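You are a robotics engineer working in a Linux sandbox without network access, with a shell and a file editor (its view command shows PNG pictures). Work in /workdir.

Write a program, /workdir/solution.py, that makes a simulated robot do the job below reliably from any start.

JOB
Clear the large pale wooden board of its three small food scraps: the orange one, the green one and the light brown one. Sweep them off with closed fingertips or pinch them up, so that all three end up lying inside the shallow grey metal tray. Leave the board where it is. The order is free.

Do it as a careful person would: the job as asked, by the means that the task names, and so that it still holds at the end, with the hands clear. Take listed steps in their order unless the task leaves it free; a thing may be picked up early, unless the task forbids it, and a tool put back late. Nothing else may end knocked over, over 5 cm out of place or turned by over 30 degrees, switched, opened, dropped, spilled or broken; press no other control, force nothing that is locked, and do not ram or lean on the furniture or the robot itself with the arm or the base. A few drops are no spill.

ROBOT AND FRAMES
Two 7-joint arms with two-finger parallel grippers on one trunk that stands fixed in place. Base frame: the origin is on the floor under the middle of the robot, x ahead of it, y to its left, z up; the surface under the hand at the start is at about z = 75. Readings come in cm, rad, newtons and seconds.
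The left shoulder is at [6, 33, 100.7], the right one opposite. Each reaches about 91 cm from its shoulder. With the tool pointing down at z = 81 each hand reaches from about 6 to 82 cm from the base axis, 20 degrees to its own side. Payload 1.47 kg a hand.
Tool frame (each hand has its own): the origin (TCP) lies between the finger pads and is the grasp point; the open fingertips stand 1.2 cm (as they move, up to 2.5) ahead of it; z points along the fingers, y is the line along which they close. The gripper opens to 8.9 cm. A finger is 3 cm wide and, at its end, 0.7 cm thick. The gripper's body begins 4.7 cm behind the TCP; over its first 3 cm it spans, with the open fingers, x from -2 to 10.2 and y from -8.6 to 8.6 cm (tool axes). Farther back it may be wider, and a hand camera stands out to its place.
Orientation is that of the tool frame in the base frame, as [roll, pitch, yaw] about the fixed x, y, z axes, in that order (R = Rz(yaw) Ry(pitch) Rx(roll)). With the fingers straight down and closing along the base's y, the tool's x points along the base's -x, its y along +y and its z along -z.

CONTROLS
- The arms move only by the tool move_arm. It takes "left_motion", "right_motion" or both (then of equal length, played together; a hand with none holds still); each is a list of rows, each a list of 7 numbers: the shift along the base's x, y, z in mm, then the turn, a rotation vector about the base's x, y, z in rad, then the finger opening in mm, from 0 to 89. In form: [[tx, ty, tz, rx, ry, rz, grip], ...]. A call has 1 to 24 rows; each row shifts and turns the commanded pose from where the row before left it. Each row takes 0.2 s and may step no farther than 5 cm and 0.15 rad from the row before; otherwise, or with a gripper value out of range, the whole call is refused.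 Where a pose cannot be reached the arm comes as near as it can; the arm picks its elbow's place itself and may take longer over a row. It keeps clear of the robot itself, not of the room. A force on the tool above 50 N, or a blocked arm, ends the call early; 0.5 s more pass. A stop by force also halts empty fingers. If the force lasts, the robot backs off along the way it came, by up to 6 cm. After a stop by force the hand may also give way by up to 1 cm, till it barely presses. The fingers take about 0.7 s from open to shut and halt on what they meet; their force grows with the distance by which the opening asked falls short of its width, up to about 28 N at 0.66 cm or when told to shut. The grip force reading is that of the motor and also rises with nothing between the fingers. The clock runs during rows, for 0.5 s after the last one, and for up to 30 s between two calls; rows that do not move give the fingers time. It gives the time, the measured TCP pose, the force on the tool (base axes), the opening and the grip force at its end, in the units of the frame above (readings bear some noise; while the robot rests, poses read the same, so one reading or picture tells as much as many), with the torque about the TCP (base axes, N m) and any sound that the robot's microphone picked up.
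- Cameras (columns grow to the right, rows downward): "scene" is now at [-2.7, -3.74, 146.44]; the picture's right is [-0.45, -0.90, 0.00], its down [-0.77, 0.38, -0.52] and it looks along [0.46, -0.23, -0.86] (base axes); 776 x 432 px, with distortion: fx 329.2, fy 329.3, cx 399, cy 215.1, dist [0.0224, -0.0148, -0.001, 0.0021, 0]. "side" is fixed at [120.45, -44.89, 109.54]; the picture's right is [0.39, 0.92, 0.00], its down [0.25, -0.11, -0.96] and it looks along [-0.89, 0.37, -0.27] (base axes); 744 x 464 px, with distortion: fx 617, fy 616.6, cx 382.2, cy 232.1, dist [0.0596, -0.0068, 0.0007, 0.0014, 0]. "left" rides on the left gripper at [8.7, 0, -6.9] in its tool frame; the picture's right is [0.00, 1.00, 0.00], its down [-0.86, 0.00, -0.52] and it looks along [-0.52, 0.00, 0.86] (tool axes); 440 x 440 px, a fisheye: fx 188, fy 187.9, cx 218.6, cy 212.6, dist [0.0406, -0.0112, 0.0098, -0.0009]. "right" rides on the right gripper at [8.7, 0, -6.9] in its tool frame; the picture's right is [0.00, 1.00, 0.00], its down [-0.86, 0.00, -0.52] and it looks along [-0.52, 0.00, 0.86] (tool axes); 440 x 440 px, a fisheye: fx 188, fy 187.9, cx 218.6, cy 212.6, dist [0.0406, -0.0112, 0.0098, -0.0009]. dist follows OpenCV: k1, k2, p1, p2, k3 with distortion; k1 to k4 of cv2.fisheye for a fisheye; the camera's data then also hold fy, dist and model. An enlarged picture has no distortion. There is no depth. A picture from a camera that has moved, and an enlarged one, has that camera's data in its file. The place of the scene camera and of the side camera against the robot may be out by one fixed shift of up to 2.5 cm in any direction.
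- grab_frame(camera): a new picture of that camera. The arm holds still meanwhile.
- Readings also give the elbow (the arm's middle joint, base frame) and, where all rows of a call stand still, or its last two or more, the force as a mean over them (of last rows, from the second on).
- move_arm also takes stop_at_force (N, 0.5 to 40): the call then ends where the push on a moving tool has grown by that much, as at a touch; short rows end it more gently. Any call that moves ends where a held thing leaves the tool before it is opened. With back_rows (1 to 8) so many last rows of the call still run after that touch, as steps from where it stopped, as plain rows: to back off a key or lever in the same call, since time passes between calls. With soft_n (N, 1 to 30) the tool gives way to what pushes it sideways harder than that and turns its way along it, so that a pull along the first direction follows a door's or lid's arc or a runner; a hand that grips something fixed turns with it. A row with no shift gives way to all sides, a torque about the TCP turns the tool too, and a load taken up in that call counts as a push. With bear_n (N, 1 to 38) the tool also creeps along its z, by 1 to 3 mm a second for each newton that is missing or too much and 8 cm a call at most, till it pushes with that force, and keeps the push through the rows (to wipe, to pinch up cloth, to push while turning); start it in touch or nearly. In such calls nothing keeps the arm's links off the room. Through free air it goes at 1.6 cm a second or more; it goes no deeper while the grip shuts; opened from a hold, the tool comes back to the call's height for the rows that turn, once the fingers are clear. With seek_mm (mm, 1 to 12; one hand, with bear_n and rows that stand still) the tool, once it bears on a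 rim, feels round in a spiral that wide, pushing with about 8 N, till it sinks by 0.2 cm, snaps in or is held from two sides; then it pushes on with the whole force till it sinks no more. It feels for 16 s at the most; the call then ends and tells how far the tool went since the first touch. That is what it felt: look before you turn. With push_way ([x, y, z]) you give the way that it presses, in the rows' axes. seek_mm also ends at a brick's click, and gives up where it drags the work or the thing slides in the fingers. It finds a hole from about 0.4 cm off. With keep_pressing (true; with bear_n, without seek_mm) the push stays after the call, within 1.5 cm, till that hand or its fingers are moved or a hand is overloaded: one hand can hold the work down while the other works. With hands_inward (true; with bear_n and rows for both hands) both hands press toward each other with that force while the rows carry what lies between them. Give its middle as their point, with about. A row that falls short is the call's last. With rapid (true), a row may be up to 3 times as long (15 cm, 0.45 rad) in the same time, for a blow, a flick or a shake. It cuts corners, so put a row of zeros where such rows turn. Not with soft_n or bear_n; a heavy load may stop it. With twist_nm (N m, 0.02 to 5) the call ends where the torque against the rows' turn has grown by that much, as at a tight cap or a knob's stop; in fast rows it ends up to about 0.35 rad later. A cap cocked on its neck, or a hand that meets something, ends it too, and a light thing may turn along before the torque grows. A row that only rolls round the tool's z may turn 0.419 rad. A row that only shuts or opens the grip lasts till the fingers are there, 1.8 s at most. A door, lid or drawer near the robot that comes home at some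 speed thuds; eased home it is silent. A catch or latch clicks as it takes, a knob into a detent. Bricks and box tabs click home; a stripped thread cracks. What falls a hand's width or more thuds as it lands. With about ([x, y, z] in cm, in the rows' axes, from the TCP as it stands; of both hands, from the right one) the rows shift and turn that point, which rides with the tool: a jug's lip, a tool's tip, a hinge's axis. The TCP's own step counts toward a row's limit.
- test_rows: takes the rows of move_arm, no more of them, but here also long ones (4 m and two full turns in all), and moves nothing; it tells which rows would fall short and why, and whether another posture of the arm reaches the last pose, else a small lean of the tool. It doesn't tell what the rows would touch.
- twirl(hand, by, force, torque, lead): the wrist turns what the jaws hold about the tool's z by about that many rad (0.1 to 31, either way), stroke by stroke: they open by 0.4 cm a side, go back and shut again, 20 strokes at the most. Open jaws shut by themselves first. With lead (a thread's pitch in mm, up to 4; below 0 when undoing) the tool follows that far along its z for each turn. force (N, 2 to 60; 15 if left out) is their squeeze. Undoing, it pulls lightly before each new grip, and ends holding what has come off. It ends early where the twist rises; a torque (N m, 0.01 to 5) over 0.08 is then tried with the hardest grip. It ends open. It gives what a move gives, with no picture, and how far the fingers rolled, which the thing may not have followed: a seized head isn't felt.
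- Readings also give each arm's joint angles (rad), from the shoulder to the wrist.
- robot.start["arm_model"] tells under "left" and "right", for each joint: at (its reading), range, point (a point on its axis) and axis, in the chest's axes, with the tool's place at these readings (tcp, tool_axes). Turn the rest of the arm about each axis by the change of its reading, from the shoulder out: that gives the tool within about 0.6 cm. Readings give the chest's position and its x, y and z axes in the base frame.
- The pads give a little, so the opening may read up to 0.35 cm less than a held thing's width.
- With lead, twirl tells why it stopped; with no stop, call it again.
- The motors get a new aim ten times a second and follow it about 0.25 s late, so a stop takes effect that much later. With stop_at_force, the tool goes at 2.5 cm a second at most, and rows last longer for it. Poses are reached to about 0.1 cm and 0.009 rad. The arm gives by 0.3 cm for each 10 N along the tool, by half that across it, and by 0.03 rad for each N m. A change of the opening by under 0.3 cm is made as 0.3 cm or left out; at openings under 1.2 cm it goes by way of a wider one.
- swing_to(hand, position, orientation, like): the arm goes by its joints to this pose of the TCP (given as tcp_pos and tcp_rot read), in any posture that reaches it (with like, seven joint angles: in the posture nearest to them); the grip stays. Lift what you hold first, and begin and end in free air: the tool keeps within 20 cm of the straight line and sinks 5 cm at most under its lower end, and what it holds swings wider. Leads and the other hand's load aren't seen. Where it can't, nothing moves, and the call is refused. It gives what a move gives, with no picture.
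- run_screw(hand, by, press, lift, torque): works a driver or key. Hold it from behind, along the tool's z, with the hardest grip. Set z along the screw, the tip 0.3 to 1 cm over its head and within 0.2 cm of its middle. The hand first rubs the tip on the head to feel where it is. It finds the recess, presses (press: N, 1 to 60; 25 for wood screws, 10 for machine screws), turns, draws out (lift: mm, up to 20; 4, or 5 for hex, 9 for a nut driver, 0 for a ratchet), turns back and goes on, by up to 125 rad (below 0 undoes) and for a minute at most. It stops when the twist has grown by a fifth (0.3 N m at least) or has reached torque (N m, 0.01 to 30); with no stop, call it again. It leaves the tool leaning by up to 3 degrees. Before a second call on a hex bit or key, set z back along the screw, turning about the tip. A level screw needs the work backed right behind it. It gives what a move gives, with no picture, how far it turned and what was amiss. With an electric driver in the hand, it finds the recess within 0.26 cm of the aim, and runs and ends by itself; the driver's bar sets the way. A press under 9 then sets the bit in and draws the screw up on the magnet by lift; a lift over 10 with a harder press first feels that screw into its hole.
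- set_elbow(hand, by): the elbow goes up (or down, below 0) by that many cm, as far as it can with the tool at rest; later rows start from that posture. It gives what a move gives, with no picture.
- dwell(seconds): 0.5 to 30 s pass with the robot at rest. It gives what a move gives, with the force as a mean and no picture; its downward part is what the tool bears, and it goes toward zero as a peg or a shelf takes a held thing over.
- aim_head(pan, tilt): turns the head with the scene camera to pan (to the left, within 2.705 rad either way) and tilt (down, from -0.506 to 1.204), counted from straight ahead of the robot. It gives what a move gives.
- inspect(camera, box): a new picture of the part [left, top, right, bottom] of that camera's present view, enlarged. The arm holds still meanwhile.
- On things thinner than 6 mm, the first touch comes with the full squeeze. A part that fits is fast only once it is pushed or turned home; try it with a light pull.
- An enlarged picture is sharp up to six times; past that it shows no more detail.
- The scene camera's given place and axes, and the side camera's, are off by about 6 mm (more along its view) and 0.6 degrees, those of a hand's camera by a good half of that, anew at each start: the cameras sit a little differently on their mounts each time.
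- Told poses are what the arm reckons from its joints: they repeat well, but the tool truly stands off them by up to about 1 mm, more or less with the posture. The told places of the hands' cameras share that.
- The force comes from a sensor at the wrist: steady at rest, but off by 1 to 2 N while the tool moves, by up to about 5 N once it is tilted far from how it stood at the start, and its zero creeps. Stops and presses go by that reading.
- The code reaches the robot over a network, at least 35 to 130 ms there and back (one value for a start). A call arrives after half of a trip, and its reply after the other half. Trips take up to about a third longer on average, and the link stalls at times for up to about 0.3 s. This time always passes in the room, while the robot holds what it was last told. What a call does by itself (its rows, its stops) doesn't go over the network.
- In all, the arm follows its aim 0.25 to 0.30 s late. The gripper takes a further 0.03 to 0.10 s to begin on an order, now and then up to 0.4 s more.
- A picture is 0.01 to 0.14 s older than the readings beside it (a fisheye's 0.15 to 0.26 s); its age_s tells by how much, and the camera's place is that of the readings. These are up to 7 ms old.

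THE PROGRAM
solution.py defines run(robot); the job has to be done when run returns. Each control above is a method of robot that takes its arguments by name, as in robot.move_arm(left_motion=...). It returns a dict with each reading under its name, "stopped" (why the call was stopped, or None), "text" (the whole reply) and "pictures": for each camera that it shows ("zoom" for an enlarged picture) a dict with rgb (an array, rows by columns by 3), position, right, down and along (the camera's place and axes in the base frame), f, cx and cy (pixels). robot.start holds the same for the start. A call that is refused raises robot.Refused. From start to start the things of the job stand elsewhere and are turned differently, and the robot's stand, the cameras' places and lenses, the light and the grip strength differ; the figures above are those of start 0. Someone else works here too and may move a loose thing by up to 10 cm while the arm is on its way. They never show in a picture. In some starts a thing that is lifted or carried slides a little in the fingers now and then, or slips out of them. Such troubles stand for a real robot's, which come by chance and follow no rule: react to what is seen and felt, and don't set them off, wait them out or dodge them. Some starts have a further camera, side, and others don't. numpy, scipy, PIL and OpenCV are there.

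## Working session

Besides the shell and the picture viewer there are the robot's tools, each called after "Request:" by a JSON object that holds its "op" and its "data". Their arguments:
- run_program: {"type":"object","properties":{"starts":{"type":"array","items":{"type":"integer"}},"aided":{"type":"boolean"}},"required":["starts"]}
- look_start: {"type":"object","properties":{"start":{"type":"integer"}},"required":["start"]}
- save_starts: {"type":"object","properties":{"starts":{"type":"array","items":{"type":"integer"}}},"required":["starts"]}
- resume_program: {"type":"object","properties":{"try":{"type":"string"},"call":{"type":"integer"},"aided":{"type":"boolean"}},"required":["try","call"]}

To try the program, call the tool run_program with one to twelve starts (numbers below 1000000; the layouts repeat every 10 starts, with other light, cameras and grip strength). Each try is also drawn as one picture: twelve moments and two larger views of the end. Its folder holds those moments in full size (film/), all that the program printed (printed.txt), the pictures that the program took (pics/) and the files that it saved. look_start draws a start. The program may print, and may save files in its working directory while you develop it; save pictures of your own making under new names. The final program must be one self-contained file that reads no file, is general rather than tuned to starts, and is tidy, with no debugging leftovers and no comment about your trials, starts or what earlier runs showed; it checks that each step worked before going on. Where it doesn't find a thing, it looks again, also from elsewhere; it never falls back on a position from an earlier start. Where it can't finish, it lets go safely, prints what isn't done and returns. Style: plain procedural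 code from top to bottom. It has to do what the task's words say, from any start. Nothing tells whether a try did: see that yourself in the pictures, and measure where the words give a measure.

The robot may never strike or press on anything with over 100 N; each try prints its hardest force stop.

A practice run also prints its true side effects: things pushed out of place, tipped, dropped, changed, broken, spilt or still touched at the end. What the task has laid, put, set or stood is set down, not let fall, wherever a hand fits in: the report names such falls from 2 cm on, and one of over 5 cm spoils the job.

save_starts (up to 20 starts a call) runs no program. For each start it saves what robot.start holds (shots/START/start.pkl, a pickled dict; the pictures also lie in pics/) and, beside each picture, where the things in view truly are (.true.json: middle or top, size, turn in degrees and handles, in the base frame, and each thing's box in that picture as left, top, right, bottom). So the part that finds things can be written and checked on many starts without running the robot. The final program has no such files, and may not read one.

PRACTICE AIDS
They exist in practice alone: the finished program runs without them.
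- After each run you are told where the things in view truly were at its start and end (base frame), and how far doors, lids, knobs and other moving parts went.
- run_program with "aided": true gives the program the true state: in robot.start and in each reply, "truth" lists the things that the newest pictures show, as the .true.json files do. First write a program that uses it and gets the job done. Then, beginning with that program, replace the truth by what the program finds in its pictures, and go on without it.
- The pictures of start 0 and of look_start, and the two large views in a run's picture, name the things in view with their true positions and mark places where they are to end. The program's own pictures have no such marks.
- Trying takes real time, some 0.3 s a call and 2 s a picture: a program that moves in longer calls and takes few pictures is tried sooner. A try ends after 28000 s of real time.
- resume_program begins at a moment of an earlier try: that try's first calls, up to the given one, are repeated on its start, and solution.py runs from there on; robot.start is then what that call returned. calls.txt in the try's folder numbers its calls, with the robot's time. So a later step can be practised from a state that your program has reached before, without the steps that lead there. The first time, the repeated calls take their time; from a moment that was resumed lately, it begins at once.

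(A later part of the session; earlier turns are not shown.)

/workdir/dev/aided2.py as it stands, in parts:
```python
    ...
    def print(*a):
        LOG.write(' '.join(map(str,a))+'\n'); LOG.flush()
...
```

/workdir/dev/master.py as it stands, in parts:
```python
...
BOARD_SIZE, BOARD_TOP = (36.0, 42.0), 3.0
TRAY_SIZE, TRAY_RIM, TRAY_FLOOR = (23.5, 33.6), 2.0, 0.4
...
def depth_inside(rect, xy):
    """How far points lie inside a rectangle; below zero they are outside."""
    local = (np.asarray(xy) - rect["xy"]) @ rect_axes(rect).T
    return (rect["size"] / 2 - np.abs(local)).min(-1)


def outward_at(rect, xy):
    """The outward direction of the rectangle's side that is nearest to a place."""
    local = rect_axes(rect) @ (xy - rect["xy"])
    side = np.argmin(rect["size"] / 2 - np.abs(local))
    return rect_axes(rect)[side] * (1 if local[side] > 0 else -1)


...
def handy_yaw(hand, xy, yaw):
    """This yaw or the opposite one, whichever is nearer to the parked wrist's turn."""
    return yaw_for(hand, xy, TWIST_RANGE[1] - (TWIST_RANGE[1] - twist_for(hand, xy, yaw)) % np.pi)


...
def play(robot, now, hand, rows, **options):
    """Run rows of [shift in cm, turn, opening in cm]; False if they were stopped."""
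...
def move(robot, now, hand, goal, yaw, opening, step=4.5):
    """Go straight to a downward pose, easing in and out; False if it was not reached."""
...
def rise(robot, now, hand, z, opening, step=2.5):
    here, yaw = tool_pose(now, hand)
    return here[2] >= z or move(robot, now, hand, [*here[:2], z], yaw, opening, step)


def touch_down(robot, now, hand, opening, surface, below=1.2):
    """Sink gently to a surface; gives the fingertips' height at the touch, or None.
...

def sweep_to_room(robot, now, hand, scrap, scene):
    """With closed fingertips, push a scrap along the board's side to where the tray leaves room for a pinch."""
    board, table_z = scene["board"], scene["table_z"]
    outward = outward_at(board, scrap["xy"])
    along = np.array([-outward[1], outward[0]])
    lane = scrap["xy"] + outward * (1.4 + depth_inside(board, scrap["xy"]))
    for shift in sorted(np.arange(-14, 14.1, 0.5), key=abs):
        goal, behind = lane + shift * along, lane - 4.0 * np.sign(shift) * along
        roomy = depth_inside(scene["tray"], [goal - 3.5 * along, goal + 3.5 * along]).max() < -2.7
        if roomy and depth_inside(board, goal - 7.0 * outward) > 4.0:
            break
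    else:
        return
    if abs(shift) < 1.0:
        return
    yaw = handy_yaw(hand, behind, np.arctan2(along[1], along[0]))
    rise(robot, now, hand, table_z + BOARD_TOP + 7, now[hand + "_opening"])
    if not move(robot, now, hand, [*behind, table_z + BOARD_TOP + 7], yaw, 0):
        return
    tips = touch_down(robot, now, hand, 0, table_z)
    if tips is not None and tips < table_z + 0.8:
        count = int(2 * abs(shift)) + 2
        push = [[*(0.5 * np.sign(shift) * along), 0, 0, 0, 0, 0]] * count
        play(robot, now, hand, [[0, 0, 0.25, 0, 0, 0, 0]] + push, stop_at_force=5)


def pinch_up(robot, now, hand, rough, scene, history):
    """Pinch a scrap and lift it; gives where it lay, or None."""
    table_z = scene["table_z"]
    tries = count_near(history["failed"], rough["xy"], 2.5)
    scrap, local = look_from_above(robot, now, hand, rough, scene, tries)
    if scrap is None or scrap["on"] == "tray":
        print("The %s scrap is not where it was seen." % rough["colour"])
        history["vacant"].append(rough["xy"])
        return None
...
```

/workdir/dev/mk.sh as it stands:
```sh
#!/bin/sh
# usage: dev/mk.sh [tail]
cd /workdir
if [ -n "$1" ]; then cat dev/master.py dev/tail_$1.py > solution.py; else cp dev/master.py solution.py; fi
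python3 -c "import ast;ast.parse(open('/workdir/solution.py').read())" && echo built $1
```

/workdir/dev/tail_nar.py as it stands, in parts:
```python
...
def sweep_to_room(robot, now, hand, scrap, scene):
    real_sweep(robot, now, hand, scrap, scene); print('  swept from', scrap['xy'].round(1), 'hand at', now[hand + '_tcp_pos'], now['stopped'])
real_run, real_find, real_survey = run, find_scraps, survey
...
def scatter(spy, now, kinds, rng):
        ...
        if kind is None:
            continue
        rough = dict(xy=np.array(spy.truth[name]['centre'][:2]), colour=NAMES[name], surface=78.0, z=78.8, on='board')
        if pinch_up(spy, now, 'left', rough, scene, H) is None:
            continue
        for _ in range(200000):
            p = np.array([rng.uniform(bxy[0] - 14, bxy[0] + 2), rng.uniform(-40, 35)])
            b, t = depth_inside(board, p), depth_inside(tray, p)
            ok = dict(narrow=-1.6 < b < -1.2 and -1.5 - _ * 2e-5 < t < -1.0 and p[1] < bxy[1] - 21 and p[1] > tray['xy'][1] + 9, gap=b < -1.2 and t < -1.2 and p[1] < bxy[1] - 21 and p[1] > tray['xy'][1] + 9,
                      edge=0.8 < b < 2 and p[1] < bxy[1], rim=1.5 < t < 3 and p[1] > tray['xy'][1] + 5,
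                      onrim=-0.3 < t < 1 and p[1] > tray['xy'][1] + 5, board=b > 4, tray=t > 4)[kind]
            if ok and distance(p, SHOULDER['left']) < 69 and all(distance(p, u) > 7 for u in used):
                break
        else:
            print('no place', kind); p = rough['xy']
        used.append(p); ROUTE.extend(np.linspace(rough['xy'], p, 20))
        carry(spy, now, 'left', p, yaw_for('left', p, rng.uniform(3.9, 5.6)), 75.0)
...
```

Request:
{"op": "run_program", "data": {"starts": [254,260,257,264], "aided": true}}

```text
start 254: the program ran to its end; ended at 142 s after 78 calls; force stops 0; side effects: none; picture: runs/017_start254/film.png
truly, at the start (base frame, cm): orange peel scrap middle [42.5, 20.5, 78.8], turned 90.0 degrees; cookie sheet middle [42.6, -26.2, 76.0], turned 9.0 degrees; potato scrap middle [47.7, 11.6, 78.7], turned 91.0 degrees; lime scrap middle [54.4, 23.4, 78.7], turned 90.0 degrees; orange middle [65.3, -22.5, 78.8]; spare shelf board middle [52.5, 15.5, 76.5], turned -180.0 degrees; apple middle [70.0, -15.3, 78.8], turned 90.0 degrees; fruit bowl middle [70.0, -20.0, 78.6], turned 90.0 degrees; apple middle [74.1, -22.4, 78.8], turned -170.0 degrees; water bill envelope middle [47.0, 53.0, 75.2], turned 96.0 degrees
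truly, at the end (base frame, cm): orange peel scrap middle [44.4, -23.0, 76.2], turned 51.0 degrees; cookie sheet middle [42.1, -26.4, 76.0], turned 10.0 degrees; potato scrap middle [44.0, -16.9, 76.1], turned 166.0 degrees; lime scrap middle [37.8, -27.2, 76.1], turned 49.0 degrees; water bill envelope middle [47.0, 53.0, 75.2], turned 96.0 degrees; junk mail envelope middle [48.0, 67.0, 76.0], turned 94.0 degrees; junk mail envelope middle [48.0, 67.0, 75.6], turned 91.0 degrees; junk mail envelope middle [48.0, 67.0, 75.2], turned 88.0 degrees; calculator 00 key middle [69.3, 46.1, 76.8], slid to -0.0 (shut 0.0, open 0.2); calculator TIMES key middle [69.3, 42.9, 76.8], slid to -0.0 (shut 0.0, open 0.2); calculator 0 key middle [69.3, 49.3, 76.8], slid to -0.0 (shut 0.0, open 0.2); calculator TOTAL key middle [69.3, 39.7, 76.8], slid to -0.0 (shut 0.0, open 0.2); calculator 2 key middle [72.0, 46.1, 76.8], slid to -0.0 (shut 0.0, open 0.2); calculator 3 key middle [72.0, 42.9, 76.8], slid to -0.0 (shut 0.0, open 0.2); calculator 1 key middle [72.0, 49.3, 76.8], slid to -0.0 (shut 0.0, open 0.2); calculator PLUS key middle [72.0, 39.7, 76.8], slid to -0.0 (shut 0.0, open 0.2)
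truly, parts that move: calculator 00 key slides from 0 (shut) to 2 (open) mm: -0 at the start, -0 to -0 on the way, -0 at the end; calculator TIMES key slides from 0 (shut) to 2 (open) mm: -0 at the start, -0 to -0 on the way, -0 at the end; calculator 0 key slides from 0 (shut) to 2 (open) mm: -0 at the start, -0 to -0 on the way, -0 at the end; calculator TOTAL key slides from 0 (shut) to 2 (open) mm: -0 at the start, -0 to -0 on the way, -0 at the end; calculator 2 key slides from 0 (shut) to 2 (open) mm: -0 at the start, -0 to -0 on the way, -0 at the end; calculator 3 key slides from 0 (shut) to 2 (open) mm: -0 at the start, -0 to -0 on the way, -0 at the end; calculator 1 key slides from 0 (shut) to 2 (open) mm: -0 at the start, -0 to -0 on the way, -0 at the end; calculator PLUS key slides from 0 (shut) to 2 (open) mm: -0 at the start, -0 to -0 on the way, -0 at the end
scattered [('pot', 'narrow', [49.3, -6.9, 75.7], 13), ('ora', 'tray', [44.9, -22.9, 76.2], 5), ('lim', 'tray', [38.3, -26.9, 76.1], 8)]
  q [[-0.0, -0.3, -0.3], [-0.4, -0.3, 0.0]] 2
  seen ora/tr/45,-24 gre/tr/38,-27 lig/ta/49,-8
The light brown scrap was set down on the tray.
  q [[-0.1, -0.3, -0.2], [-0.4, -0.3, 0.0]] 3
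  seen ora/tr/45,-24 gre/tr/38,-28 lig/tr/44,-18
Done: the three scraps lie in the tray and the board is clear.

start 260: the program ran to its end; ended at 409 s after 268 calls; force stops 0; side effects: none; picture: runs/017_start260/film.png
truly, at the start (base frame, cm): orange peel scrap middle [47.5, 15.5, 78.8], turned 90.0 degrees; cookie sheet middle [47.9, -31.0, 76.0], turned -10.0 degrees; potato scrap middle [52.7, 6.6, 78.7], turned 91.0 degrees; lime scrap middle [59.4, 18.4, 78.7], turned 90.0 degrees; spare shelf board middle [57.5, 10.5, 76.5], turned -180.0 degrees; water bill envelope middle [52.0, 48.0, 75.2], turned 96.0 degrees; orange middle [70.3, -27.5, 78.8]; apple middle [75.0, -20.3, 78.8], turned 90.0 degrees; calculator TOTAL key middle [74.3, 34.7, 76.8], slid to -0.0 (shut 0.0, open 0.2); fruit bowl middle [75.0, -25.0, 78.6], turned 90.0 degrees
truly, at the end (base frame, cm): orange peel scrap middle [43.9, -12.2, 75.8], turned 0.0 degrees; cookie sheet middle [47.9, -31.0, 76.0], turned -10.0 degrees; potato scrap middle [45.1, -24.2, 76.1], turned 77.0 degrees; lime scrap middle [51.1, -21.1, 76.1], turned 87.0 degrees; water bill envelope middle [52.0, 48.0, 75.2], turned 96.0 degrees; junk mail envelope middle [53.0, 62.0, 76.0], turned 94.0 degrees; junk mail envelope middle [53.0, 62.0, 75.6], turned 91.0 degrees; junk mail envelope middle [53.0, 62.0, 75.2], turned 88.0 degrees; junk mail envelope middle [53.0, 75.0, 76.0], turned 94.0 degrees; orange middle [70.3, -27.5, 78.8]; junk mail envelope middle [53.0, 75.0, 75.6], turned 91.0 degrees; calculator 0 key middle [74.3, 44.3, 76.8], slid to -0.0 (shut 0.0, open 0.2)
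truly, parts that move: calculator TOTAL key slides from 0 (shut) to 2 (open) mm: -0 at the start, -0 to -0 on the way, -0 at the end; calculator PLUS key slides from 0 (shut) to 2 (open) mm: -0 at the start, -0 to -0 on the way, -0 at the end; calculator TIMES key slides from 0 (shut) to 2 (open) mm: -0 at the start, -0 to -0 on the way, -0 at the end; calculator MINUS key slides from 0 (shut) to 2 (open) mm: -0 at the start, -0 to -0 on the way, -0 at the end; calculator 3 key slides from 0 (shut) to 2 (open) mm: -0 at the start, -0 to -0 on the way, -0 at the end; calculator 00 key slides from 0 (shut) to 2 (open) mm: -0 at the start, -0 to -0 on the way, -0 at the end; calculator CLEAR key slides from 0 (shut) to 2 (open) mm: -0 at the start, -0 to -0 on the way, -0 at the end; calculator 6 key slides from 0 (shut) to 2 (open) mm: -0 at the start, -0 to -0 on the way, -0 at the end
 -0.3, -0.0]] 2
  seen gre/bo/59,18 lig/tr/45,-25 ora/ta/44,-13
The fingers did not come down beside the orange scrap.
  swept from [ 44.1 -12.3] hand at [40.2, -11.9, 78.63] stopped in row 4 (right hand): the force on the tool changed by as much as was asked; the commanded pose now lies on the row's line, as far along as the tool got
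  q [[-0.2, -0.3, -0.1], [-0.5, -0.3, 0.1]] 2
  seen gre/bo/60,17 lig/tr/46,-25 ora/ta/44,-13
The fingers did not come down beside the orange scrap.
  swept from [ 44.2 -12. ] hand at [40.23, -11.8, 78.64] stopped in row 4 (right hand): the force on the tool changed by as much as was asked; the commanded pose now lies on the row's line, as far along as the tool got
  q [[-0.2, -0.3, -0.1], [-0.6, -0.3, 0.2]] 2
  seen gre/bo/60,17 lig/tr/46,-25 ora/ta/44,-13
The green scrap was set down on the tray.
  q [[0.1, -0.3, -0.3], [-0.6, -0.3, 0.2]] 2
  seen gre/tr/51,-22 lig/tr/46,-25 ora/ta/44,-13
The fingers did not come down beside the orange scrap.
  swept from [ 44.  -12.4] hand at [40.13, -12.04, 78.65] stopped in row 4 (right hand): the force on the tool changed by as much as was asked; the commanded pose now lies on the row's line, as far along as the tool got
  q [[0.1, -0.3, -0.3], [-0.4, -0.3, 0.0]] 3
  seen gre/tr/51,-22 lig/tr/45,-25 ora/ta/44,-13
The fingers did not come down beside the orange scrap.
  swept from [ 44.2 -12.3] hand at [40.22, -11.77, 78.65] stopped in row 4 (right hand): the force on the tool changed by as much as was asked; the commanded pose now lies on the row's line, as far along as the tool got
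  q [[0.1, -0.3, -0.3], [-0.6, -0.3, 0.2]] 3
  seen gre/tr/51,-22 lig/tr/45,-25 ora/ta/44,-13
The fingers did not come down beside the orange scrap.
  swept from [ 44.2 -12. ] hand at [40.33, -11.74, 78.65] stopped in row 4 (right hand): the force on the tool changed by as much as was asked; the commanded pose now lies on the row's line, as far along as the tool got
  q [[0.0, -0.3, -0.3], [-0.6, -0.3, 0.2]] 3
  seen gre/tr/51,-22 lig/tr/45,-25 ora/ta/44,-13
The fingers did not come down beside the orange scrap.
  swept from [ 44.  -12.4] hand at [40.1, -11.96, 78.64] stopped in row 4 (right hand): the force on the tool changed by as much as was asked; the commanded pose now lies on the row's line, as far along as the tool got
  q [[0.0, -0.3, -0.3], [-0.4, -0.3, 0.0]] 4
  seen gre/tr/51,-22 lig/tr/45,-25 ora/ta/44,-13
Not done: in the tray are ['green', 'light brown'] and outside it ['orange on the table']

start 257: the program ran to its end; ended at 139 s after 75 calls; force stops 0; side effects: none; picture: runs/017_start257/film.png
truly, at the start (base frame, cm): orange peel scrap middle [42.5, 20.5, 78.8], turned 90.0 degrees; cookie sheet middle [42.7, -28.3, 76.0], turned 16.0 degrees; potato scrap middle [47.7, 11.6, 78.7], turned 91.0 degrees; lime scrap middle [54.4, 23.4, 78.7], turned 90.0 degrees; spare shelf board middle [52.5, 15.5, 76.5], turned -180.0 degrees; orange middle [65.3, -22.5, 78.8]; apple middle [70.0, -15.3, 78.8], turned 90.0 degrees; fruit bowl middle [70.0, -20.0, 78.6], turned 90.0 degrees; apple middle [74.1, -22.3, 78.8], turned -170.0 degrees; water bill envelope middle [47.0, 53.0, 75.2], turned 96.0 degrees; calculator TOTAL key middle [69.3, 39.7, 76.8], slid to -0.0 (shut 0.0, open 0.2); calculator TIMES key middle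 [69.3, 42.9, 76.8], slid to -0.0 (shut 0.0, open 0.2)
truly, at the end (base frame, cm): orange peel scrap middle [43.9, -17.9, 76.2], turned 61.0 degrees; cookie sheet middle [42.7, -28.3, 76.0], turned 16.0 degrees; potato scrap middle [37.9, -26.2, 76.1], turned 45.0 degrees; lime scrap middle [45.1, -25.0, 76.1], turned -173.0 degrees; water bill envelope middle [47.0, 53.0, 75.2], turned 96.0 degrees; junk mail envelope middle [48.0, 67.0, 76.0], turned 94.0 degrees; junk mail envelope middle [48.0, 67.0, 75.6], turned 91.0 degrees; junk mail envelope middle [48.0, 67.0, 75.2], turned 88.0 degrees; calculator 00 key middle [69.3, 46.1, 76.8], slid to -0.0 (shut 0.0, open 0.2); calculator TIMES key middle [69.3, 42.9, 76.8], slid to -0.0 (shut 0.0, open 0.2); calculator 0 key middle [69.3, 49.3, 76.8], slid to -0.0 (shut 0.0, open 0.2); calculator TOTAL key middle [69.3, 39.7, 76.8], slid to -0.0 (shut 0.0, open 0.2); calculator 2 key middle [72.0, 46.1, 76.8], slid to -0.0 (shut 0.0, open 0.2); calculator 3 key middle [72.0, 42.9, 76.8], slid to -0.0 (shut 0.0, open 0.2); calculator 1 key middle [72.0, 49.3, 76.8], slid to -0.0 (shut 0.0, open 0.2); calculator PLUS key middle [72.0, 39.7, 76.8], slid to -0.0 (shut 0.0, open 0.2)
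truly, parts that move: calculator TOTAL key slides from 0 (shut) to 2 (open) mm: -0 at the start, -0 to -0 on the way, -0 at the end; calculator TIMES key slides from 0 (shut) to 2 (open) mm: -0 at the start, -0 to -0 on the way, -0 at the end; calculator 00 key slides from 0 (shut) to 2 (open) mm: -0 at the start, -0 to -0 on the way, -0 at the end; calculator 0 key slides from 0 (shut) to 2 (open) mm: -0 at the start, -0 to -0 on the way, -0 at the end; calculator 2 key slides from 0 (shut) to 2 (open) mm: -0 at the start, -0 to -0 on the way, -0 at the end; calculator 3 key slides from 0 (shut) to 2 (open) mm: -0 at the start, -0 to -0 on the way, -0 at the end; calculator 1 key slides from 0 (shut) to 2 (open) mm: -0 at the start, -0 to -0 on the way, -0 at the end; calculator PLUS key slides from 0 (shut) to 2 (open) mm: -0 at the start, -0 to -0 on the way, -0 at the end
scattered [('pot', 'tray', [37.9, -26.2, 76.1], 13), ('ora', 'tray', [43.9, -17.9, 76.2], 5), ('lim', 'narrow', [50.9, -7.5, 75.7], 8)]
  q [[-0.4, -0.3, 0.0], [-0.3, -0.3, 0.0]] 2
  seen ora/tr/44,-19 lig/tr/38,-27 gre/ta/51,-8
The green scrap was set down on the tray.
  q [[-0.4, -0.3, 0.0], [-0.4, -0.3, 0.0]] 3
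  seen ora/tr/44,-19 gre/tr/45,-26 lig/tr/39,-27
Done: the three scraps lie in the tray and the board is clear.

start 264: the program ran to its end; ended at 154 s after 88 calls; force stops 0; side effects: none; picture: runs/017_start264/film.png
truly, at the start (base frame, cm): orange peel scrap middle [42.5, 20.5, 78.8], turned 90.0 degrees; cookie sheet middle [42.6, -26.2, 76.0], turned 9.0 degrees; potato scrap middle [47.7, 11.6, 78.7], turned 91.0 degrees; lime scrap middle [54.4, 23.4, 78.7], turned 90.0 degrees; spare shelf board middle [52.5, 15.5, 76.5], turned -180.0 degrees; orange middle [65.3, -22.5, 78.8]; apple middle [70.0, -15.3, 78.8], turned 90.0 degrees; fruit bowl middle [70.0, -20.0, 78.6], turned 90.0 degrees; apple middle [74.1, -22.3, 78.8], turned -170.0 degrees; water bill envelope middle [47.0, 53.0, 75.2], turned 96.0 degrees
truly, at the end (base frame, cm): orange peel scrap middle [47.1, -13.7, 75.9], turned -44.0 degrees; cookie sheet middle [42.6, -26.2, 76.0], turned 9.0 degrees; potato scrap middle [43.9, -19.7, 76.1], turned 18.0 degrees; lime scrap middle [40.8, -24.7, 76.1], turned 82.0 degrees; water bill envelope middle [47.0, 53.0, 75.2], turned 96.0 degrees; junk mail envelope middle [48.0, 67.0, 76.0], turned 94.0 degrees; junk mail envelope middle [48.0, 67.0, 75.6], turned 91.0 degrees; junk mail envelope middle [48.0, 67.0, 75.2], turned 88.0 degrees; calculator 00 key middle [69.3, 46.1, 76.8], slid to -0.0 (shut 0.0, open 0.2); calculator TIMES key middle [69.3, 42.9, 76.8], slid to -0.0 (shut 0.0, open 0.2); calculator 0 key middle [69.3, 49.3, 76.8], slid to -0.0 (shut 0.0, open 0.2); calculator TOTAL key middle [69.3, 39.7, 76.8], slid to -0.0 (shut 0.0, open 0.2); calculator 2 key middle [72.0, 46.1, 76.8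], slid to -0.0 (shut 0.0, open 0.2); calculator 3 key middle [72.0, 42.9, 76.8], slid to -0.0 (shut 0.0, open 0.2); calculator 1 key middle [72.0, 49.3, 76.8], slid to -0.0 (shut 0.0, open 0.2); calculator PLUS key middle [72.0, 39.7, 76.8], slid to -0.0 (shut 0.0, open 0.2)
truly, parts that move: calculator 00 key slides from 0 (shut) to 2 (open) mm: -0 at the start, -0 to -0 on the way, -0 at the end; calculator TIMES key slides from 0 (shut) to 2 (open) mm: -0 at the start, -0 to -0 on the way, -0 at the end; calculator 0 key slides from 0 (shut) to 2 (open) mm: -0 at the start, -0 to -0 on the way, -0 at the end; calculator TOTAL key slides from 0 (shut) to 2 (open) mm: -0 at the start, -0 to -0 on the way, -0 at the end; calculator 2 key slides from 0 (shut) to 2 (open) mm: -0 at the start, -0 to -0 on the way, -0 at the end; calculator 3 key slides from 0 (shut) to 2 (open) mm: -0 at the start, -0 to -0 on the way, -0 at the end; calculator 1 key slides from 0 (shut) to 2 (open) mm: -0 at the start, -0 to -0 on the way, -0 at the end; calculator PLUS key slides from 0 (shut) to 2 (open) mm: -0 at the start, -0 to -0 on the way, -0 at the end
scattered [('pot', 'tray', [43.9, -19.7, 76.1], 13), ('ora', 'narrow', [45.3, -7.1, 75.5], 131), ('lim', 'tray', [40.8, -24.7, 76.1], 8)]
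  q [[-0.0, -0.3, -0.3], [-0.4, -0.3, 0.0]] 2
  seen gre/tr/41,-25 lig/tr/44,-20 ora/ta/45,-7
The orange scrap was set down on the tray.
  q [[-0.0, -0.3, -0.2], [-0.4, -0.3, 0.0]] 3
  seen ora/tr/47,-14 gre/tr/41,-25 lig/tr/44,-20
Done: the three scraps lie in the tray and the board is clear.
```

```bash
cd /workdir && python3 - <<'E'
s=open('dev/master.py').read()
a=s.index('def sweep_to_room('); b=s.index('def pinch_up(')
s=s[:a]+'''def make_room(robot, now, hand, scrap, scene):
    """With closed fingertips beside a scrap, ease the tray off the board till a finger's width fits between."""
    board, tray, table_z = scene["board"], scene["tray"], scene["table_z"]
    outward = outward_at(board, scrap["xy"])
    along = np.array([-outward[1], outward[0]])
    lane = scrap["xy"] + outward * (1.3 + depth_inside(board, scrap["xy"]))
    spot = max((lane - 3.8 * along, lane + 3.8 * along), key=lambda xy: depth_inside(tray, xy))
    if depth_inside(tray, spot) < -2.6:
        return
    rise(robot, now, hand, table_z + BOARD_TOP + 5, now[hand + "_opening"])
    yaw = handy_yaw(hand, spot, np.arctan2(along[1], along[0]))
    if move(robot, now, hand, [*spot, table_z + BOARD_TOP + 5], yaw, 0):
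        tips = touch_down(robot, now, hand, 0, table_z)
        if tips is not None and tips < table_z + TRAY_RIM - 0.5:
            push = [[*(0.3 * outward), 0, 0, 0, 0, 0]] * 7
            play(robot, now, hand, [[0, 0, 0.15, 0, 0, 0, 0]] + push, stop_at_force=10)


'''+s[b:]
s=s.replace('sweep_to_room','make_room')
open('dev/master.py','w').write(s)
t=open('dev/tail_nar.py').read().replace('sweep_to_room','make_room').replace("now['stopped'])","bool(now['stopped']))")
t=t.replace("-1.5 - _ * 2e-5 < t < -1.0","-1.5 - _ * 2e-6 < t < -1.0 and abs(p[0] - tray['xy'][0]) < 7.5")
open('dev/tail_nar.py','w').write(t)
E
dev/mk.sh nar
```

```text
built nar
```

Request:
{"op": "run_program", "data": {"starts": [260,270,274], "aided": true}}

```text
start 260: the program ran to its end; ended at 219 s after 130 calls; force stops 0; side effects: none; picture: runs/018_start260/film.png
truly, at the start (base frame, cm): orange peel scrap middle [47.5, 15.5, 78.8], turned 90.0 degrees; cookie sheet middle [47.9, -31.0, 76.0], turned -10.0 degrees; potato scrap middle [52.7, 6.6, 78.7], turned 91.0 degrees; lime scrap middle [59.4, 18.4, 78.7], turned 90.0 degrees; spare shelf board middle [57.5, 10.5, 76.5], turned -180.0 degrees; water bill envelope middle [52.0, 48.0, 75.2], turned 96.0 degrees; orange middle [70.3, -27.5, 78.8]; apple middle [75.0, -20.3, 78.8], turned 90.0 degrees; calculator TOTAL key middle [74.3, 34.7, 76.8], slid to -0.0 (shut 0.0, open 0.2); fruit bowl middle [75.0, -25.0, 78.6], turned 90.0 degrees
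truly, at the end (base frame, cm): orange peel scrap middle [53.5, -26.4, 76.2], turned 141.0 degrees; cookie sheet middle [48.0, -32.5, 76.0], turned -8.0 degrees; potato scrap middle [46.3, -25.0, 76.1], turned 90.0 degrees; lime scrap middle [50.9, -21.2, 76.1], turned 75.0 degrees; water bill envelope middle [52.0, 48.0, 75.2], turned 96.0 degrees; junk mail envelope middle [53.0, 62.0, 76.0], turned 94.0 degrees; junk mail envelope middle [53.0, 62.0, 75.6], turned 91.0 degrees; junk mail envelope middle [53.0, 62.0, 75.2], turned 88.0 degrees; junk mail envelope middle [53.0, 75.0, 76.0], turned 94.0 degrees; orange middle [70.3, -27.5, 78.8]; junk mail envelope middle [53.0, 75.0, 75.6], turned 91.0 degrees; calculator 0 key middle [74.3, 44.3, 76.8], slid to -0.0 (shut 0.0, open 0.2)
truly, parts that move: calculator TOTAL key slides from 0 (shut) to 2 (open) mm: -0 at the start, -0 to -0 on the way, -0 at the end; calculator PLUS key slides from 0 (shut) to 2 (open) mm: -0 at the start, -0 to -0 on the way, -0 at the end; calculator TIMES key slides from 0 (shut) to 2 (open) mm: -0 at the start, -0 to -0 on the way, -0 at the end; calculator MINUS key slides from 0 (shut) to 2 (open) mm: -0 at the start, -0 to -0 on the way, -0 at the end; calculator 3 key slides from 0 (shut) to 2 (open) mm: -0 at the start, -0 to -0 on the way, -0 at the end; calculator 00 key slides from 0 (shut) to 2 (open) mm: -0 at the start, -0 to -0 on the way, -0 at the end; calculator CLEAR key slides from 0 (shut) to 2 (open) mm: -0 at the start, -0 to -0 on the way, -0 at the end; calculator 6 key slides from 0 (shut) to 2 (open) mm: -0 at the start, -0 to -0 on the way, -0 at the end
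no place tray
scattered [('pot', 'tray', [46.4, -23.4, 76.1], 13), ('ora', 'narrow', [45.4, -11.9, 75.8], 24), ('lim', 'tray', [59.2, 18.2, 78.7], 8)]
  q [[-0.2, -0.3, -0.1], [-0.3, -0.3, -0.0]] 2
  seen gre/bo/59,17 lig/tr/46,-24 ora/ta/45,-12
The fingers did not come down beside the orange scrap.
  swept from [ 45.5 -11.9] hand at [41.64, -13.99, 78.82] False
  q [[-0.2, -0.3, -0.1], [-0.6, -0.3, 0.2]] 2
  seen gre/bo/60,17 lig/tr/47,-26 ora/ta/46,-13
The orange scrap was set down on the tray.
  q [[-0.2, -0.3, -0.1], [-0.4, -0.3, 0.0]] 3
  seen gre/bo/60,17 ora/tr/54,-27 lig/tr/47,-26
The green scrap was set down on the tray.
  q [[0.1, -0.3, -0.3], [-0.4, -0.3, 0.0]] 3
  seen ora/tr/55,-27 gre/tr/52,-22 lig/tr/47,-26
Done: the three scraps lie in the tray and the board is clear.

start 270: the program ran to its end; ended at 189 s after 108 calls; force stops 0; side effects: none; picture: runs/018_start270/film.png
truly, at the start (base frame, cm): orange peel scrap middle [47.5, 15.5, 78.8], turned 90.0 degrees; cookie sheet middle [47.9, -31.0, 76.0], turned -10.0 degrees; potato scrap middle [52.7, 6.6, 78.7], turned 91.0 degrees; lime scrap middle [59.4, 18.4, 78.7], turned 90.0 degrees; spare shelf board middle [57.5, 10.5, 76.5], turned -180.0 degrees; orange middle [70.3, -27.5, 78.8]; apple middle [75.0, -20.3, 78.8], turned 90.0 degrees; fruit bowl middle [75.0, -25.0, 78.6], turned 90.0 degrees; water bill envelope middle [52.0, 48.0, 75.2], turned 96.0 degrees; apple middle [79.1, -27.3, 78.8], turned -170.0 degrees; calculator TOTAL key middle [74.3, 34.7, 76.8], slid to -0.0 (shut 0.0, open 0.2); calculator TIMES key middle [74.3, 37.9, 76.8], slid to -0.0 (shut 0.0, open 0.2)
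truly, at the end (base frame, cm): orange peel scrap middle [50.0, -27.4, 76.2], turned -153.0 degrees; cookie sheet middle [48.1, -32.5, 76.0], turned -8.0 degrees; potato scrap middle [43.7, -22.3, 76.1], turned 79.0 degrees; lime scrap middle [50.5, -18.5, 76.1], turned -9.0 degrees; water bill envelope middle [52.0, 48.0, 75.2], turned 96.0 degrees; junk mail envelope middle [53.0, 62.0, 76.0], turned 94.0 degrees; junk mail envelope middle [53.0, 62.0, 75.6], turned 91.0 degrees; junk mail envelope middle [53.0, 62.0, 75.2], turned 88.0 degrees; orange middle [70.3, -27.5, 78.8]; junk mail envelope middle [53.0, 75.0, 76.0], turned 94.0 degrees; junk mail envelope middle [53.0, 75.0, 75.6], turned 91.0 degrees; calculator 0 key middle [74.3, 44.3, 76.8], slid to -0.0 (shut 0.0, open 0.2)
truly, parts that move: calculator TOTAL key slides from 0 (shut) to 2 (open) mm: -0 at the start, -0 to -0 on the way, -0 at the end; calculator TIMES key slides from 0 (shut) to 2 (open) mm: -0 at the start, -0 to -0 on the way, -0 at the end; calculator 0 key slides from 0 (shut) to 2 (open) mm: -0 at the start, -0 to -0 on the way, -0 at the end; calculator PLUS key slides from 0 (shut) to 2 (open) mm: -0 at the start, -0 to -0 on the way, -0 at the end; calculator MINUS key slides from 0 (shut) to 2 (open) mm: -0 at the start, -0 to -0 on the way, -0 at the end; calculator 3 key slides from 0 (shut) to 2 (open) mm: -0 at the start, -0 to -0 on the way, -0 at the end; calculator 00 key slides from 0 (shut) to 2 (open) mm: -0 at the start, -0 to -0 on the way, -0 at the end; calculator CLEAR key slides from 0 (shut) to 2 (open) mm: -0 at the start, -0 to -0 on the way, -0 at the end
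scattered [('pot', 'tray', [43.8, -20.5, 76.1], 13), ('ora', 'narrow', [43.8, -11.7, 75.8], 5), ('lim', 'tray', [50.8, -17.1, 76.1], 8)]
  q [[-0.2, -0.3, -0.1], [-0.4, -0.3, 0.0]] 2
  seen gre/tr/51,-18 lig/tr/44,-21 ora/ta/44,-12
The fingers did not come down beside the orange scrap.
  swept from [ 43.8 -11.8] hand at [39.92, -13.93, 78.82] False
  q [[-0.2, -0.3, -0.1], [-0.6, -0.3, 0.2]] 2
  seen gre/tr/51,-19 lig/tr/44,-23 ora/ta/44,-13
The orange scrap was set down on the tray.
  q [[-0.2, -0.3, -0.1], [-0.4, -0.3, 0.0]] 3
  seen ora/tr/50,-28 gre/tr/51,-19 lig/tr/44,-23
Done: the three scraps lie in the tray and the board is clear.

start 274: the program ran to its end; ended at 188 s after 111 calls; force stops 2, the hardest at 50 N; side effects: none; picture: runs/018_start274/film.png
truly, at the start (base frame, cm): orange peel scrap middle [42.5, 20.5, 78.8], turned 90.0 degrees; cookie sheet middle [42.6, -26.2, 76.0], turned 9.0 degrees; potato scrap middle [47.7, 11.6, 78.7], turned 91.0 degrees; lime scrap middle [54.4, 23.4, 78.7], turned 90.0 degrees; spare shelf board middle [52.5, 15.5, 76.5], turned -180.0 degrees; orange middle [65.3, -22.5, 78.8]; apple middle [70.0, -15.3, 78.8], turned 90.0 degrees; fruit bowl middle [70.0, -20.0, 78.6], turned 90.0 degrees; apple middle [74.1, -22.3, 78.8], turned -170.0 degrees; water bill envelope middle [47.0, 53.0, 75.2], turned 96.0 degrees; calculator TOTAL key middle [69.3, 39.7, 76.8], slid to -0.0 (shut 0.0, open 0.2)
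truly, at the end (base frame, cm): orange peel scrap middle [46.1, -23.2, 76.2], turned -111.0 degrees; cookie sheet middle [42.3, -27.6, 76.0], turned 6.0 degrees; potato scrap middle [41.1, -18.5, 76.1], turned 26.0 degrees; lime scrap middle [39.6, -25.1, 76.1], turned -26.0 degrees; water bill envelope middle [47.0, 53.0, 75.2], turned 96.0 degrees; junk mail envelope middle [48.0, 67.0, 76.0], turned 94.0 degrees; junk mail envelope middle [48.0, 67.0, 75.6], turned 91.0 degrees; junk mail envelope middle [48.0, 67.0, 75.2], turned 88.0 degrees; calculator 00 key middle [69.3, 46.1, 76.8], slid to -0.0 (shut 0.0, open 0.2); calculator TIMES key middle [69.3, 42.9, 76.8], slid to -0.0 (shut 0.0, open 0.2); calculator 0 key middle [69.3, 49.3, 76.8], slid to -0.0 (shut 0.0, open 0.2); calculator TOTAL key middle [69.3, 39.7, 76.8], slid to -0.0 (shut 0.0, open 0.2); calculator 2 key middle [72.0, 46.1, 76.8], slid to -0.0 (shut 0.0, open 0.2); calculator 3 key middle [72.0, 42.9, 76.8], slid to -0.0 (shut 0.0, open 0.2); calculator 1 key middle [72.0, 49.3, 76.8], slid to -0.0 (shut 0.0, open 0.2); calculator PLUS key middle [72.0, 39.7, 76.8], slid to -0.0 (shut 0.0, open 0.2)
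truly, parts that move: calculator TOTAL key slides from 0 (shut) to 2 (open) mm: -0 at the start, -0 to -0 on the way, -0 at the end; calculator 00 key slides from 0 (shut) to 2 (open) mm: -0 at the start, -0 to -0 on the way, -0 at the end; calculator TIMES key slides from 0 (shut) to 2 (open) mm: -0 at the start, -0 to -0 on the way, -0 at the end; calculator 0 key slides from 0 (shut) to 2 (open) mm: -0 at the start, -0 to -0 on the way, -0 at the end; calculator 2 key slides from 0 (shut) to 2 (open) mm: -0 at the start, -0 to -0 on the way, -0 at the end; calculator 3 key slides from 0 (shut) to 2 (open) mm: -0 at the start, -0 to -0 on the way, -0 at the end; calculator 1 key slides from 0 (shut) to 2 (open) mm: -0 at the start, -0 to -0 on the way, -0 at the end; calculator PLUS key slides from 0 (shut) to 2 (open) mm: -0 at the start, -0 to -0 on the way, -0 at the end
scattered [('pot', 'tray', [41.0, -17.2, 76.1], 13), ('ora', 'narrow', [47.8, -7.1, 77.1], 26), ('lim', 'tray', [39.8, -23.8, 76.1], 8)]
  q [[-0.3, -0.3, -0.0], [-0.4, -0.3, 0.0]] 2
  seen gre/tr/40,-24 lig/tr/41,-17 ora/ta/48,-8
The fingers did not come down beside the orange scrap.
  swept from [47.9 -7.6] hand at [51.77, -9.16, 78.8] False
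  q [[-0.3, -0.3, -0.0], [-0.6, -0.3, 0.2]] 2
  seen gre/tr/39,-25 lig/tr/41,-19 ora/ta/48,-8
The orange scrap was set down on the tray.
  q [[-0.3, -0.3, -0.0], [-0.4, -0.3, 0.0]] 3
  seen ora/tr/46,-23 gre/tr/39,-25 lig/tr/41,-19
Done: the three scraps lie in the tray and the board is clear.
```

```bash
cd /workdir && ls runs/018_start274; grep -v "move_arm$\|grab_frame$\|inspect$" runs/018_start274/calls.txt | cut -c1-250; sed -n 1,200p runs/018_start274/calls.txt | awk '{printf "%s:%s:%s ", $1,$2,substr($4,1,2)}'
```

```text
calls.txt
film
film.png
log.pkl
pics
printed.txt
solution.py
1 6.5 s swing_to
2 13.2 s swing_to
3 14.5 s aim_head
107 185.6 s swing_to
1:6.5:sw 2:13.2:sw 3:14.5:ai 4:14.6:gr 5:16.1:gr 6:16.3:in 7:16.6:in 8:20.5:mo 9:20.6:gr 10:20.6:in 11:22.7:mo 12:22.7:gr 13:22.8:in 14:26.9:mo 15:28.6:mo 16:30.1:mo 17:33.5:mo 18:34.9:mo 19:36.7:mo 20:39.1:mo 21:39.1:gr 22:39.2:in 23:40.8:mo 24:40.9:gr 25:40.9:in 26:45.0:mo 27:46.6:mo 28:47.8:mo 29:49.1:mo 30:52.5:mo 31:54.1:mo 32:55.9:mo 33:57.9:mo 34:57.9:gr 35:58.0:in 36:59.8:mo 37:59.9:gr 38:59.9:in 39:64.1:mo 40:65.9:mo 41:67.3:mo 42:72.5:mo 43:73.9:mo 44:75.7:mo 45:80.9:mo 46:81.0:gr 47:81.0:gr 48:82.4:gr 49:82.6:in 50:82.9:in 51:86.2:mo 52:90.3:mo 53:91.7:mo 54:92.9:mo 55:95.9:mo 56:99.7:mo 57:99.8:gr 58:99.8:in 59:101.7:mo 60:105.2:mo 61:106.0:mo 62:107.1:mo 63:108.1:mo 64:109.2:mo 65:110.0:mo 66:111.0:mo 67:112.0:mo 68:113.0:mo 69:113.8:mo 70:114.8:mo 71:115.8:mo 72:117.3:mo 73:118.1:mo 74:119.3:mo 75:120.3:mo 76:121.7:mo 77:124.9:mo 78:128.0:mo 79:128.8:mo 80:130.4:mo 81:132.6:mo 82:134.4:mo 83:139.6:mo 84:139.7:gr 85:141.2:gr 86:141.4:in 87:141.7:in 88:146.8:mo 89:146.8:gr 90:146.9:in 91:149.8:mo 92:153.4:mo 93:156.0:mo 94:157.8:mo 95:159.8:mo 96:161.0:mo 97:166.2:mo 98:166.2:gr 99:169.2:mo 100:170.0:mo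 101:171.2:mo 102:172.8:mo 103:174.3:mo 104:175.7:mo 105:179.7:mo 106:183.5:mo 107:185.6:sw 108:185.8:gr 109:187.1:gr 110:187.3:in 111:187.6:in 
```

View /workdir/runs/018_start274/film.png

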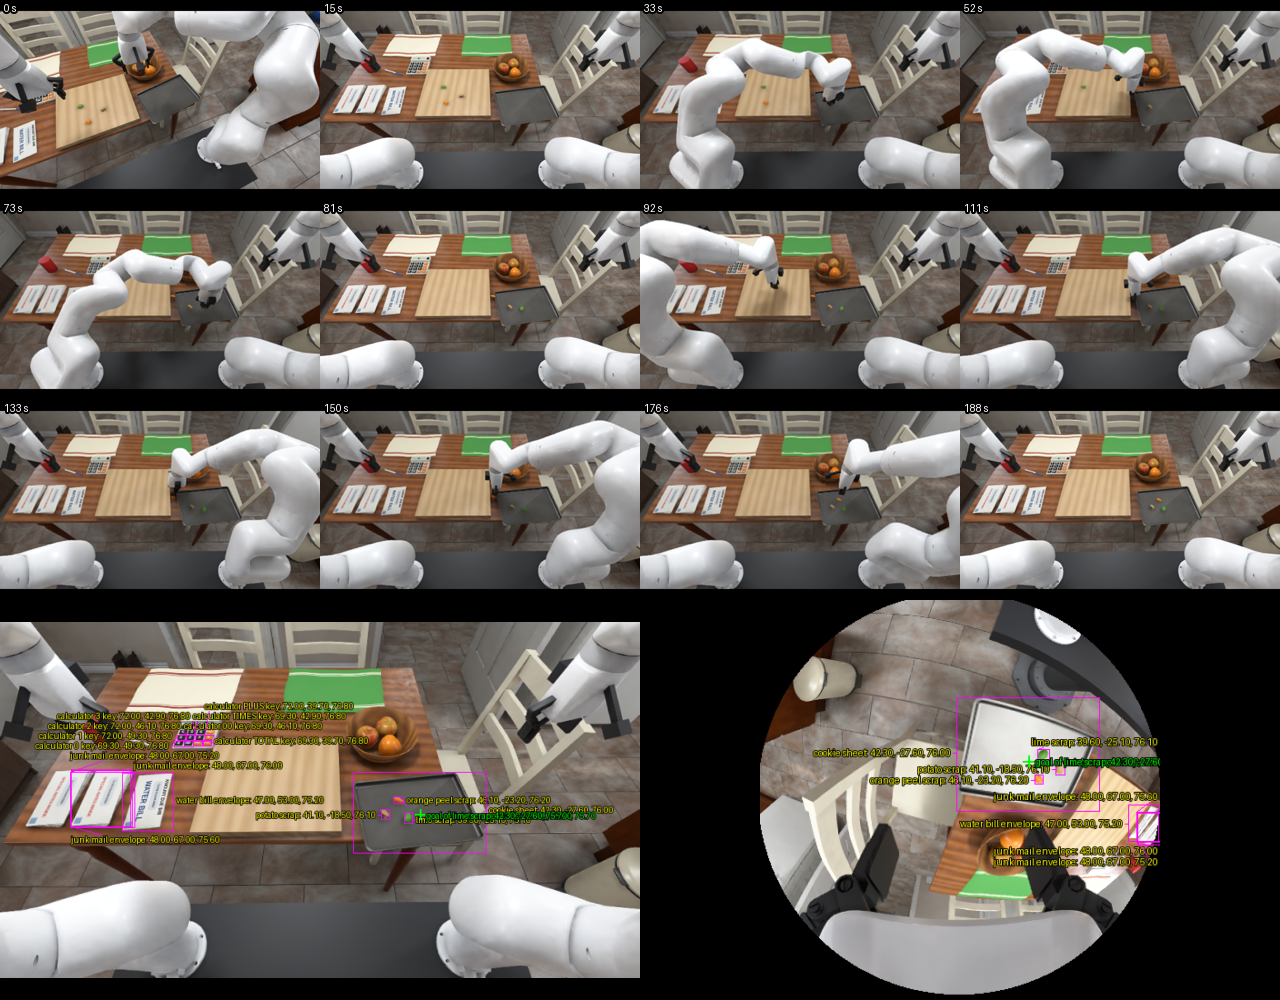

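```bash
cd /workdir && cat > dev/tail_stop.py <<'E'


class Spy:
    def __init__(self, robot):
        self.robot, self.start, self.Refused = robot, robot.start, robot.Refused
    def __getattr__(self, name):
        def call(**kw):
            r = getattr(self.robot, name)(**kw)
            if name == 'move_arm':
                h = 'left' if 'left_motion' in kw else 'right'
                print(h[0], len(kw[h + '_motion']), np.round(kw[h + '_motion'][0][:3], 1), r[h + '_tcp_pos'], r[h + '_ft_force'], r[h + '_opening'], (r['stopped'] or '')[:70])
            return r
        return call
real_run, real_survey = run, survey
def survey(robot, now, table_z, history):
    history['route'].append(np.array([48.0, -8.0]))
    return real_survey(robot, now, table_z, history)
def run(robot):
    real_run(Spy(robot))
E
dev/mk.sh stop
```

```text
built stop
```

Request:
{"op": "resume_program", "data": {"try": "018_start274", "call": 83}}

```text
start 274: the program ran to its end; ended at 196 s after 30 calls; force stops 1, the hardest at 50 N; side effects: none; picture: runs/019_start274/film.png
truly, at the start (base frame, cm): orange peel scrap middle [42.5, 20.5, 78.8], turned 90.0 degrees; cookie sheet middle [42.6, -26.2, 76.0], turned 9.0 degrees; potato scrap middle [47.7, 11.6, 78.7], turned 91.0 degrees; lime scrap middle [54.4, 23.4, 78.7], turned 90.0 degrees; spare shelf board middle [52.5, 15.5, 76.5], turned -180.0 degrees; orange middle [65.3, -22.5, 78.8]; apple middle [70.0, -15.3, 78.8], turned 90.0 degrees; fruit bowl middle [70.0, -20.0, 78.6], turned 90.0 degrees; apple middle [74.1, -22.3, 78.8], turned -170.0 degrees; water bill envelope middle [47.0, 53.0, 75.2], turned 96.0 degrees; calculator TOTAL key middle [69.3, 39.7, 76.8], slid to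 -0.0 (shut 0.0, open 0.2)
truly, at the end (base frame, cm): orange peel scrap middle [46.9, -23.1, 76.2], turned -119.0 degrees; cookie sheet middle [42.3, -27.6, 76.0], turned 6.0 degrees; potato scrap middle [41.1, -18.5, 76.1], turned 26.0 degrees; lime scrap middle [39.6, -25.1, 76.1], turned -26.0 degrees; water bill envelope middle [47.0, 53.0, 75.2], turned 96.0 degrees; junk mail envelope middle [48.0, 67.0, 76.0], turned 94.0 degrees; junk mail envelope middle [48.0, 67.0, 75.6], turned 91.0 degrees; junk mail envelope middle [48.0, 67.0, 75.2], turned 88.0 degrees; calculator 00 key middle [69.3, 46.1, 76.8], slid to -0.0 (shut 0.0, open 0.2); calculator TIMES key middle [69.3, 42.9, 76.8], slid to -0.0 (shut 0.0, open 0.2); calculator 0 key middle [69.3, 49.3, 76.8], slid to -0.0 (shut 0.0, open 0.2); calculator TOTAL key middle [69.3, 39.7, 76.8], slid to -0.0 (shut 0.0, open 0.2); calculator 2 key middle [72.0, 46.1, 76.8], slid to -0.0 (shut 0.0, open 0.2); calculator 3 key middle [72.0, 42.9, 76.8], slid to -0.0 (shut 0.0, open 0.2); calculator 1 key middle [72.0, 49.3, 76.8], slid to -0.0 (shut 0.0, open 0.2); calculator PLUS key middle [72.0, 39.7, 76.8], slid to -0.0 (shut 0.0, open 0.2)
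truly, parts that move: calculator TOTAL key slides from 0 (shut) to 2 (open) mm: -0 at the start, -0 to -0 on the way, -0 at the end; calculator 00 key slides from 0 (shut) to 2 (open) mm: -0 at the start, -0 to -0 on the way, -0 at the end; calculator TIMES key slides from 0 (shut) to 2 (open) mm: -0 at the start, -0 to -0 on the way, -0 at the end; calculator 0 key slides from 0 (shut) to 2 (open) mm: -0 at the start, -0 to -0 on the way, -0 at the end; calculator 2 key slides from 0 (shut) to 2 (open) mm: -0 at the start, -0 to -0 on the way, -0 at the end; calculator 3 key slides from 0 (shut) to 2 (open) mm: -0 at the start, -0 to -0 on the way, -0 at the end; calculator 1 key slides from 0 (shut) to 2 (open) mm: -0 at the start, -0 to -0 on the way, -0 at the end; calculator PLUS key slides from 0 (shut) to 2 (open) mm: -0 at the start, -0 to -0 on the way, -0 at the end
l 12 [  5.  -15.8 -11.5] [52.07, 14.31, 85.04] [0.1, -0.2, -0.3] 2.48 
l 17 [ 0.   0.  -4.5] [52.07, 14.43, 80.51] [0.4, -0.5, 0.0] 2.48 stopped in row 17 (left hand): the force on the tool changed by as muc
l 4 [ 0.   0.  11.2] [52.04, 14.39, 85.06] [-0.1, -0.5, -0.4] 2.48 
l 3 [0.  0.  9.7] [52.05, 14.37, 86.99] [0.2, -0.6, -0.3] 2.48 
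l 12 [-5.  15.8 10.5] [41.98, 46.03, 107.97] [0.4, -0.6, -0.6] 8.88 
r 16 [ 0.6 16.3 -7.3] [43.59, -0.37, 87.53] [-0.1, -0.3, -0.2] 5.48 
r 6 [ 5.8 -9.2 -3.2] [48.31, -7.78, 84.96] [0.0, 0.0, -0.2] 5.16 
r 15 [ 0.   0.  -4.5] [48.27, -7.74, 78.49] [-0.2, -0.2, -0.1] 5.16 
r 14 [ 0.   0.  -1.8] [48.27, -7.74, 77.31] [-0.3, 0.0, 0.3] 5.16 stopped in row 9 (right hand): the force on the tool changed by as muc
r 3 [0.  0.  3.9] [48.27, -7.74, 77.71] [0.1, -0.2, 0.2] 2.4 
r 8 [0.  0.  3.4] [48.29, -7.75, 81.79] [-0.2, -0.1, -0.4] 2.36 
r 23 [-0.3 -3.6  0. ] [47.08, -22.62, 81.79] [-0.2, -0.2, -0.3] 2.36 
r 21 [ 0.   0.  -4.5] [47.04, -22.6, 78.11] [-0.2, 0.0, 0.2] 2.36 stopped in row 15 (right hand): the force on the tool changed by as mu
r 4 [0.  0.  0.5] [47.04, -22.6, 78.11] [-0.2, -0.1, -0.1] 4.04 
r 4 [ 0.   0.  11.9] [47.0, -22.66, 82.9] [-0.3, 0.0, -0.2] 4.04 
The orange scrap was set down on the tray.
r 4 [ 0.   0.  10.2] [47.05, -22.61, 87.03] [0.0, -0.3, -0.2] 4.04 
r 16 [-0.8 -3.9  3.5] [44.44, -34.8, 97.9] [0.1, -0.1, 0.0] 8.88 
r 16 [-1.7 -7.8  7. ] [41.92, -46.02, 107.97] [-0.2, 0.0, -0.1] 8.88 
Done: the three scraps lie in the tray and the board is clear.
```

```bash
cd /workdir && cat > solution.py <<'E'
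def run(robot):
    s = robot.start
    print({k: s.get(k) for k in ('stopped', 'right_tcp_pos', 'right_ft_force', 'right_opening', 'right_joint angles', 'right_elbow')})
E
```

```text
(no output)
```

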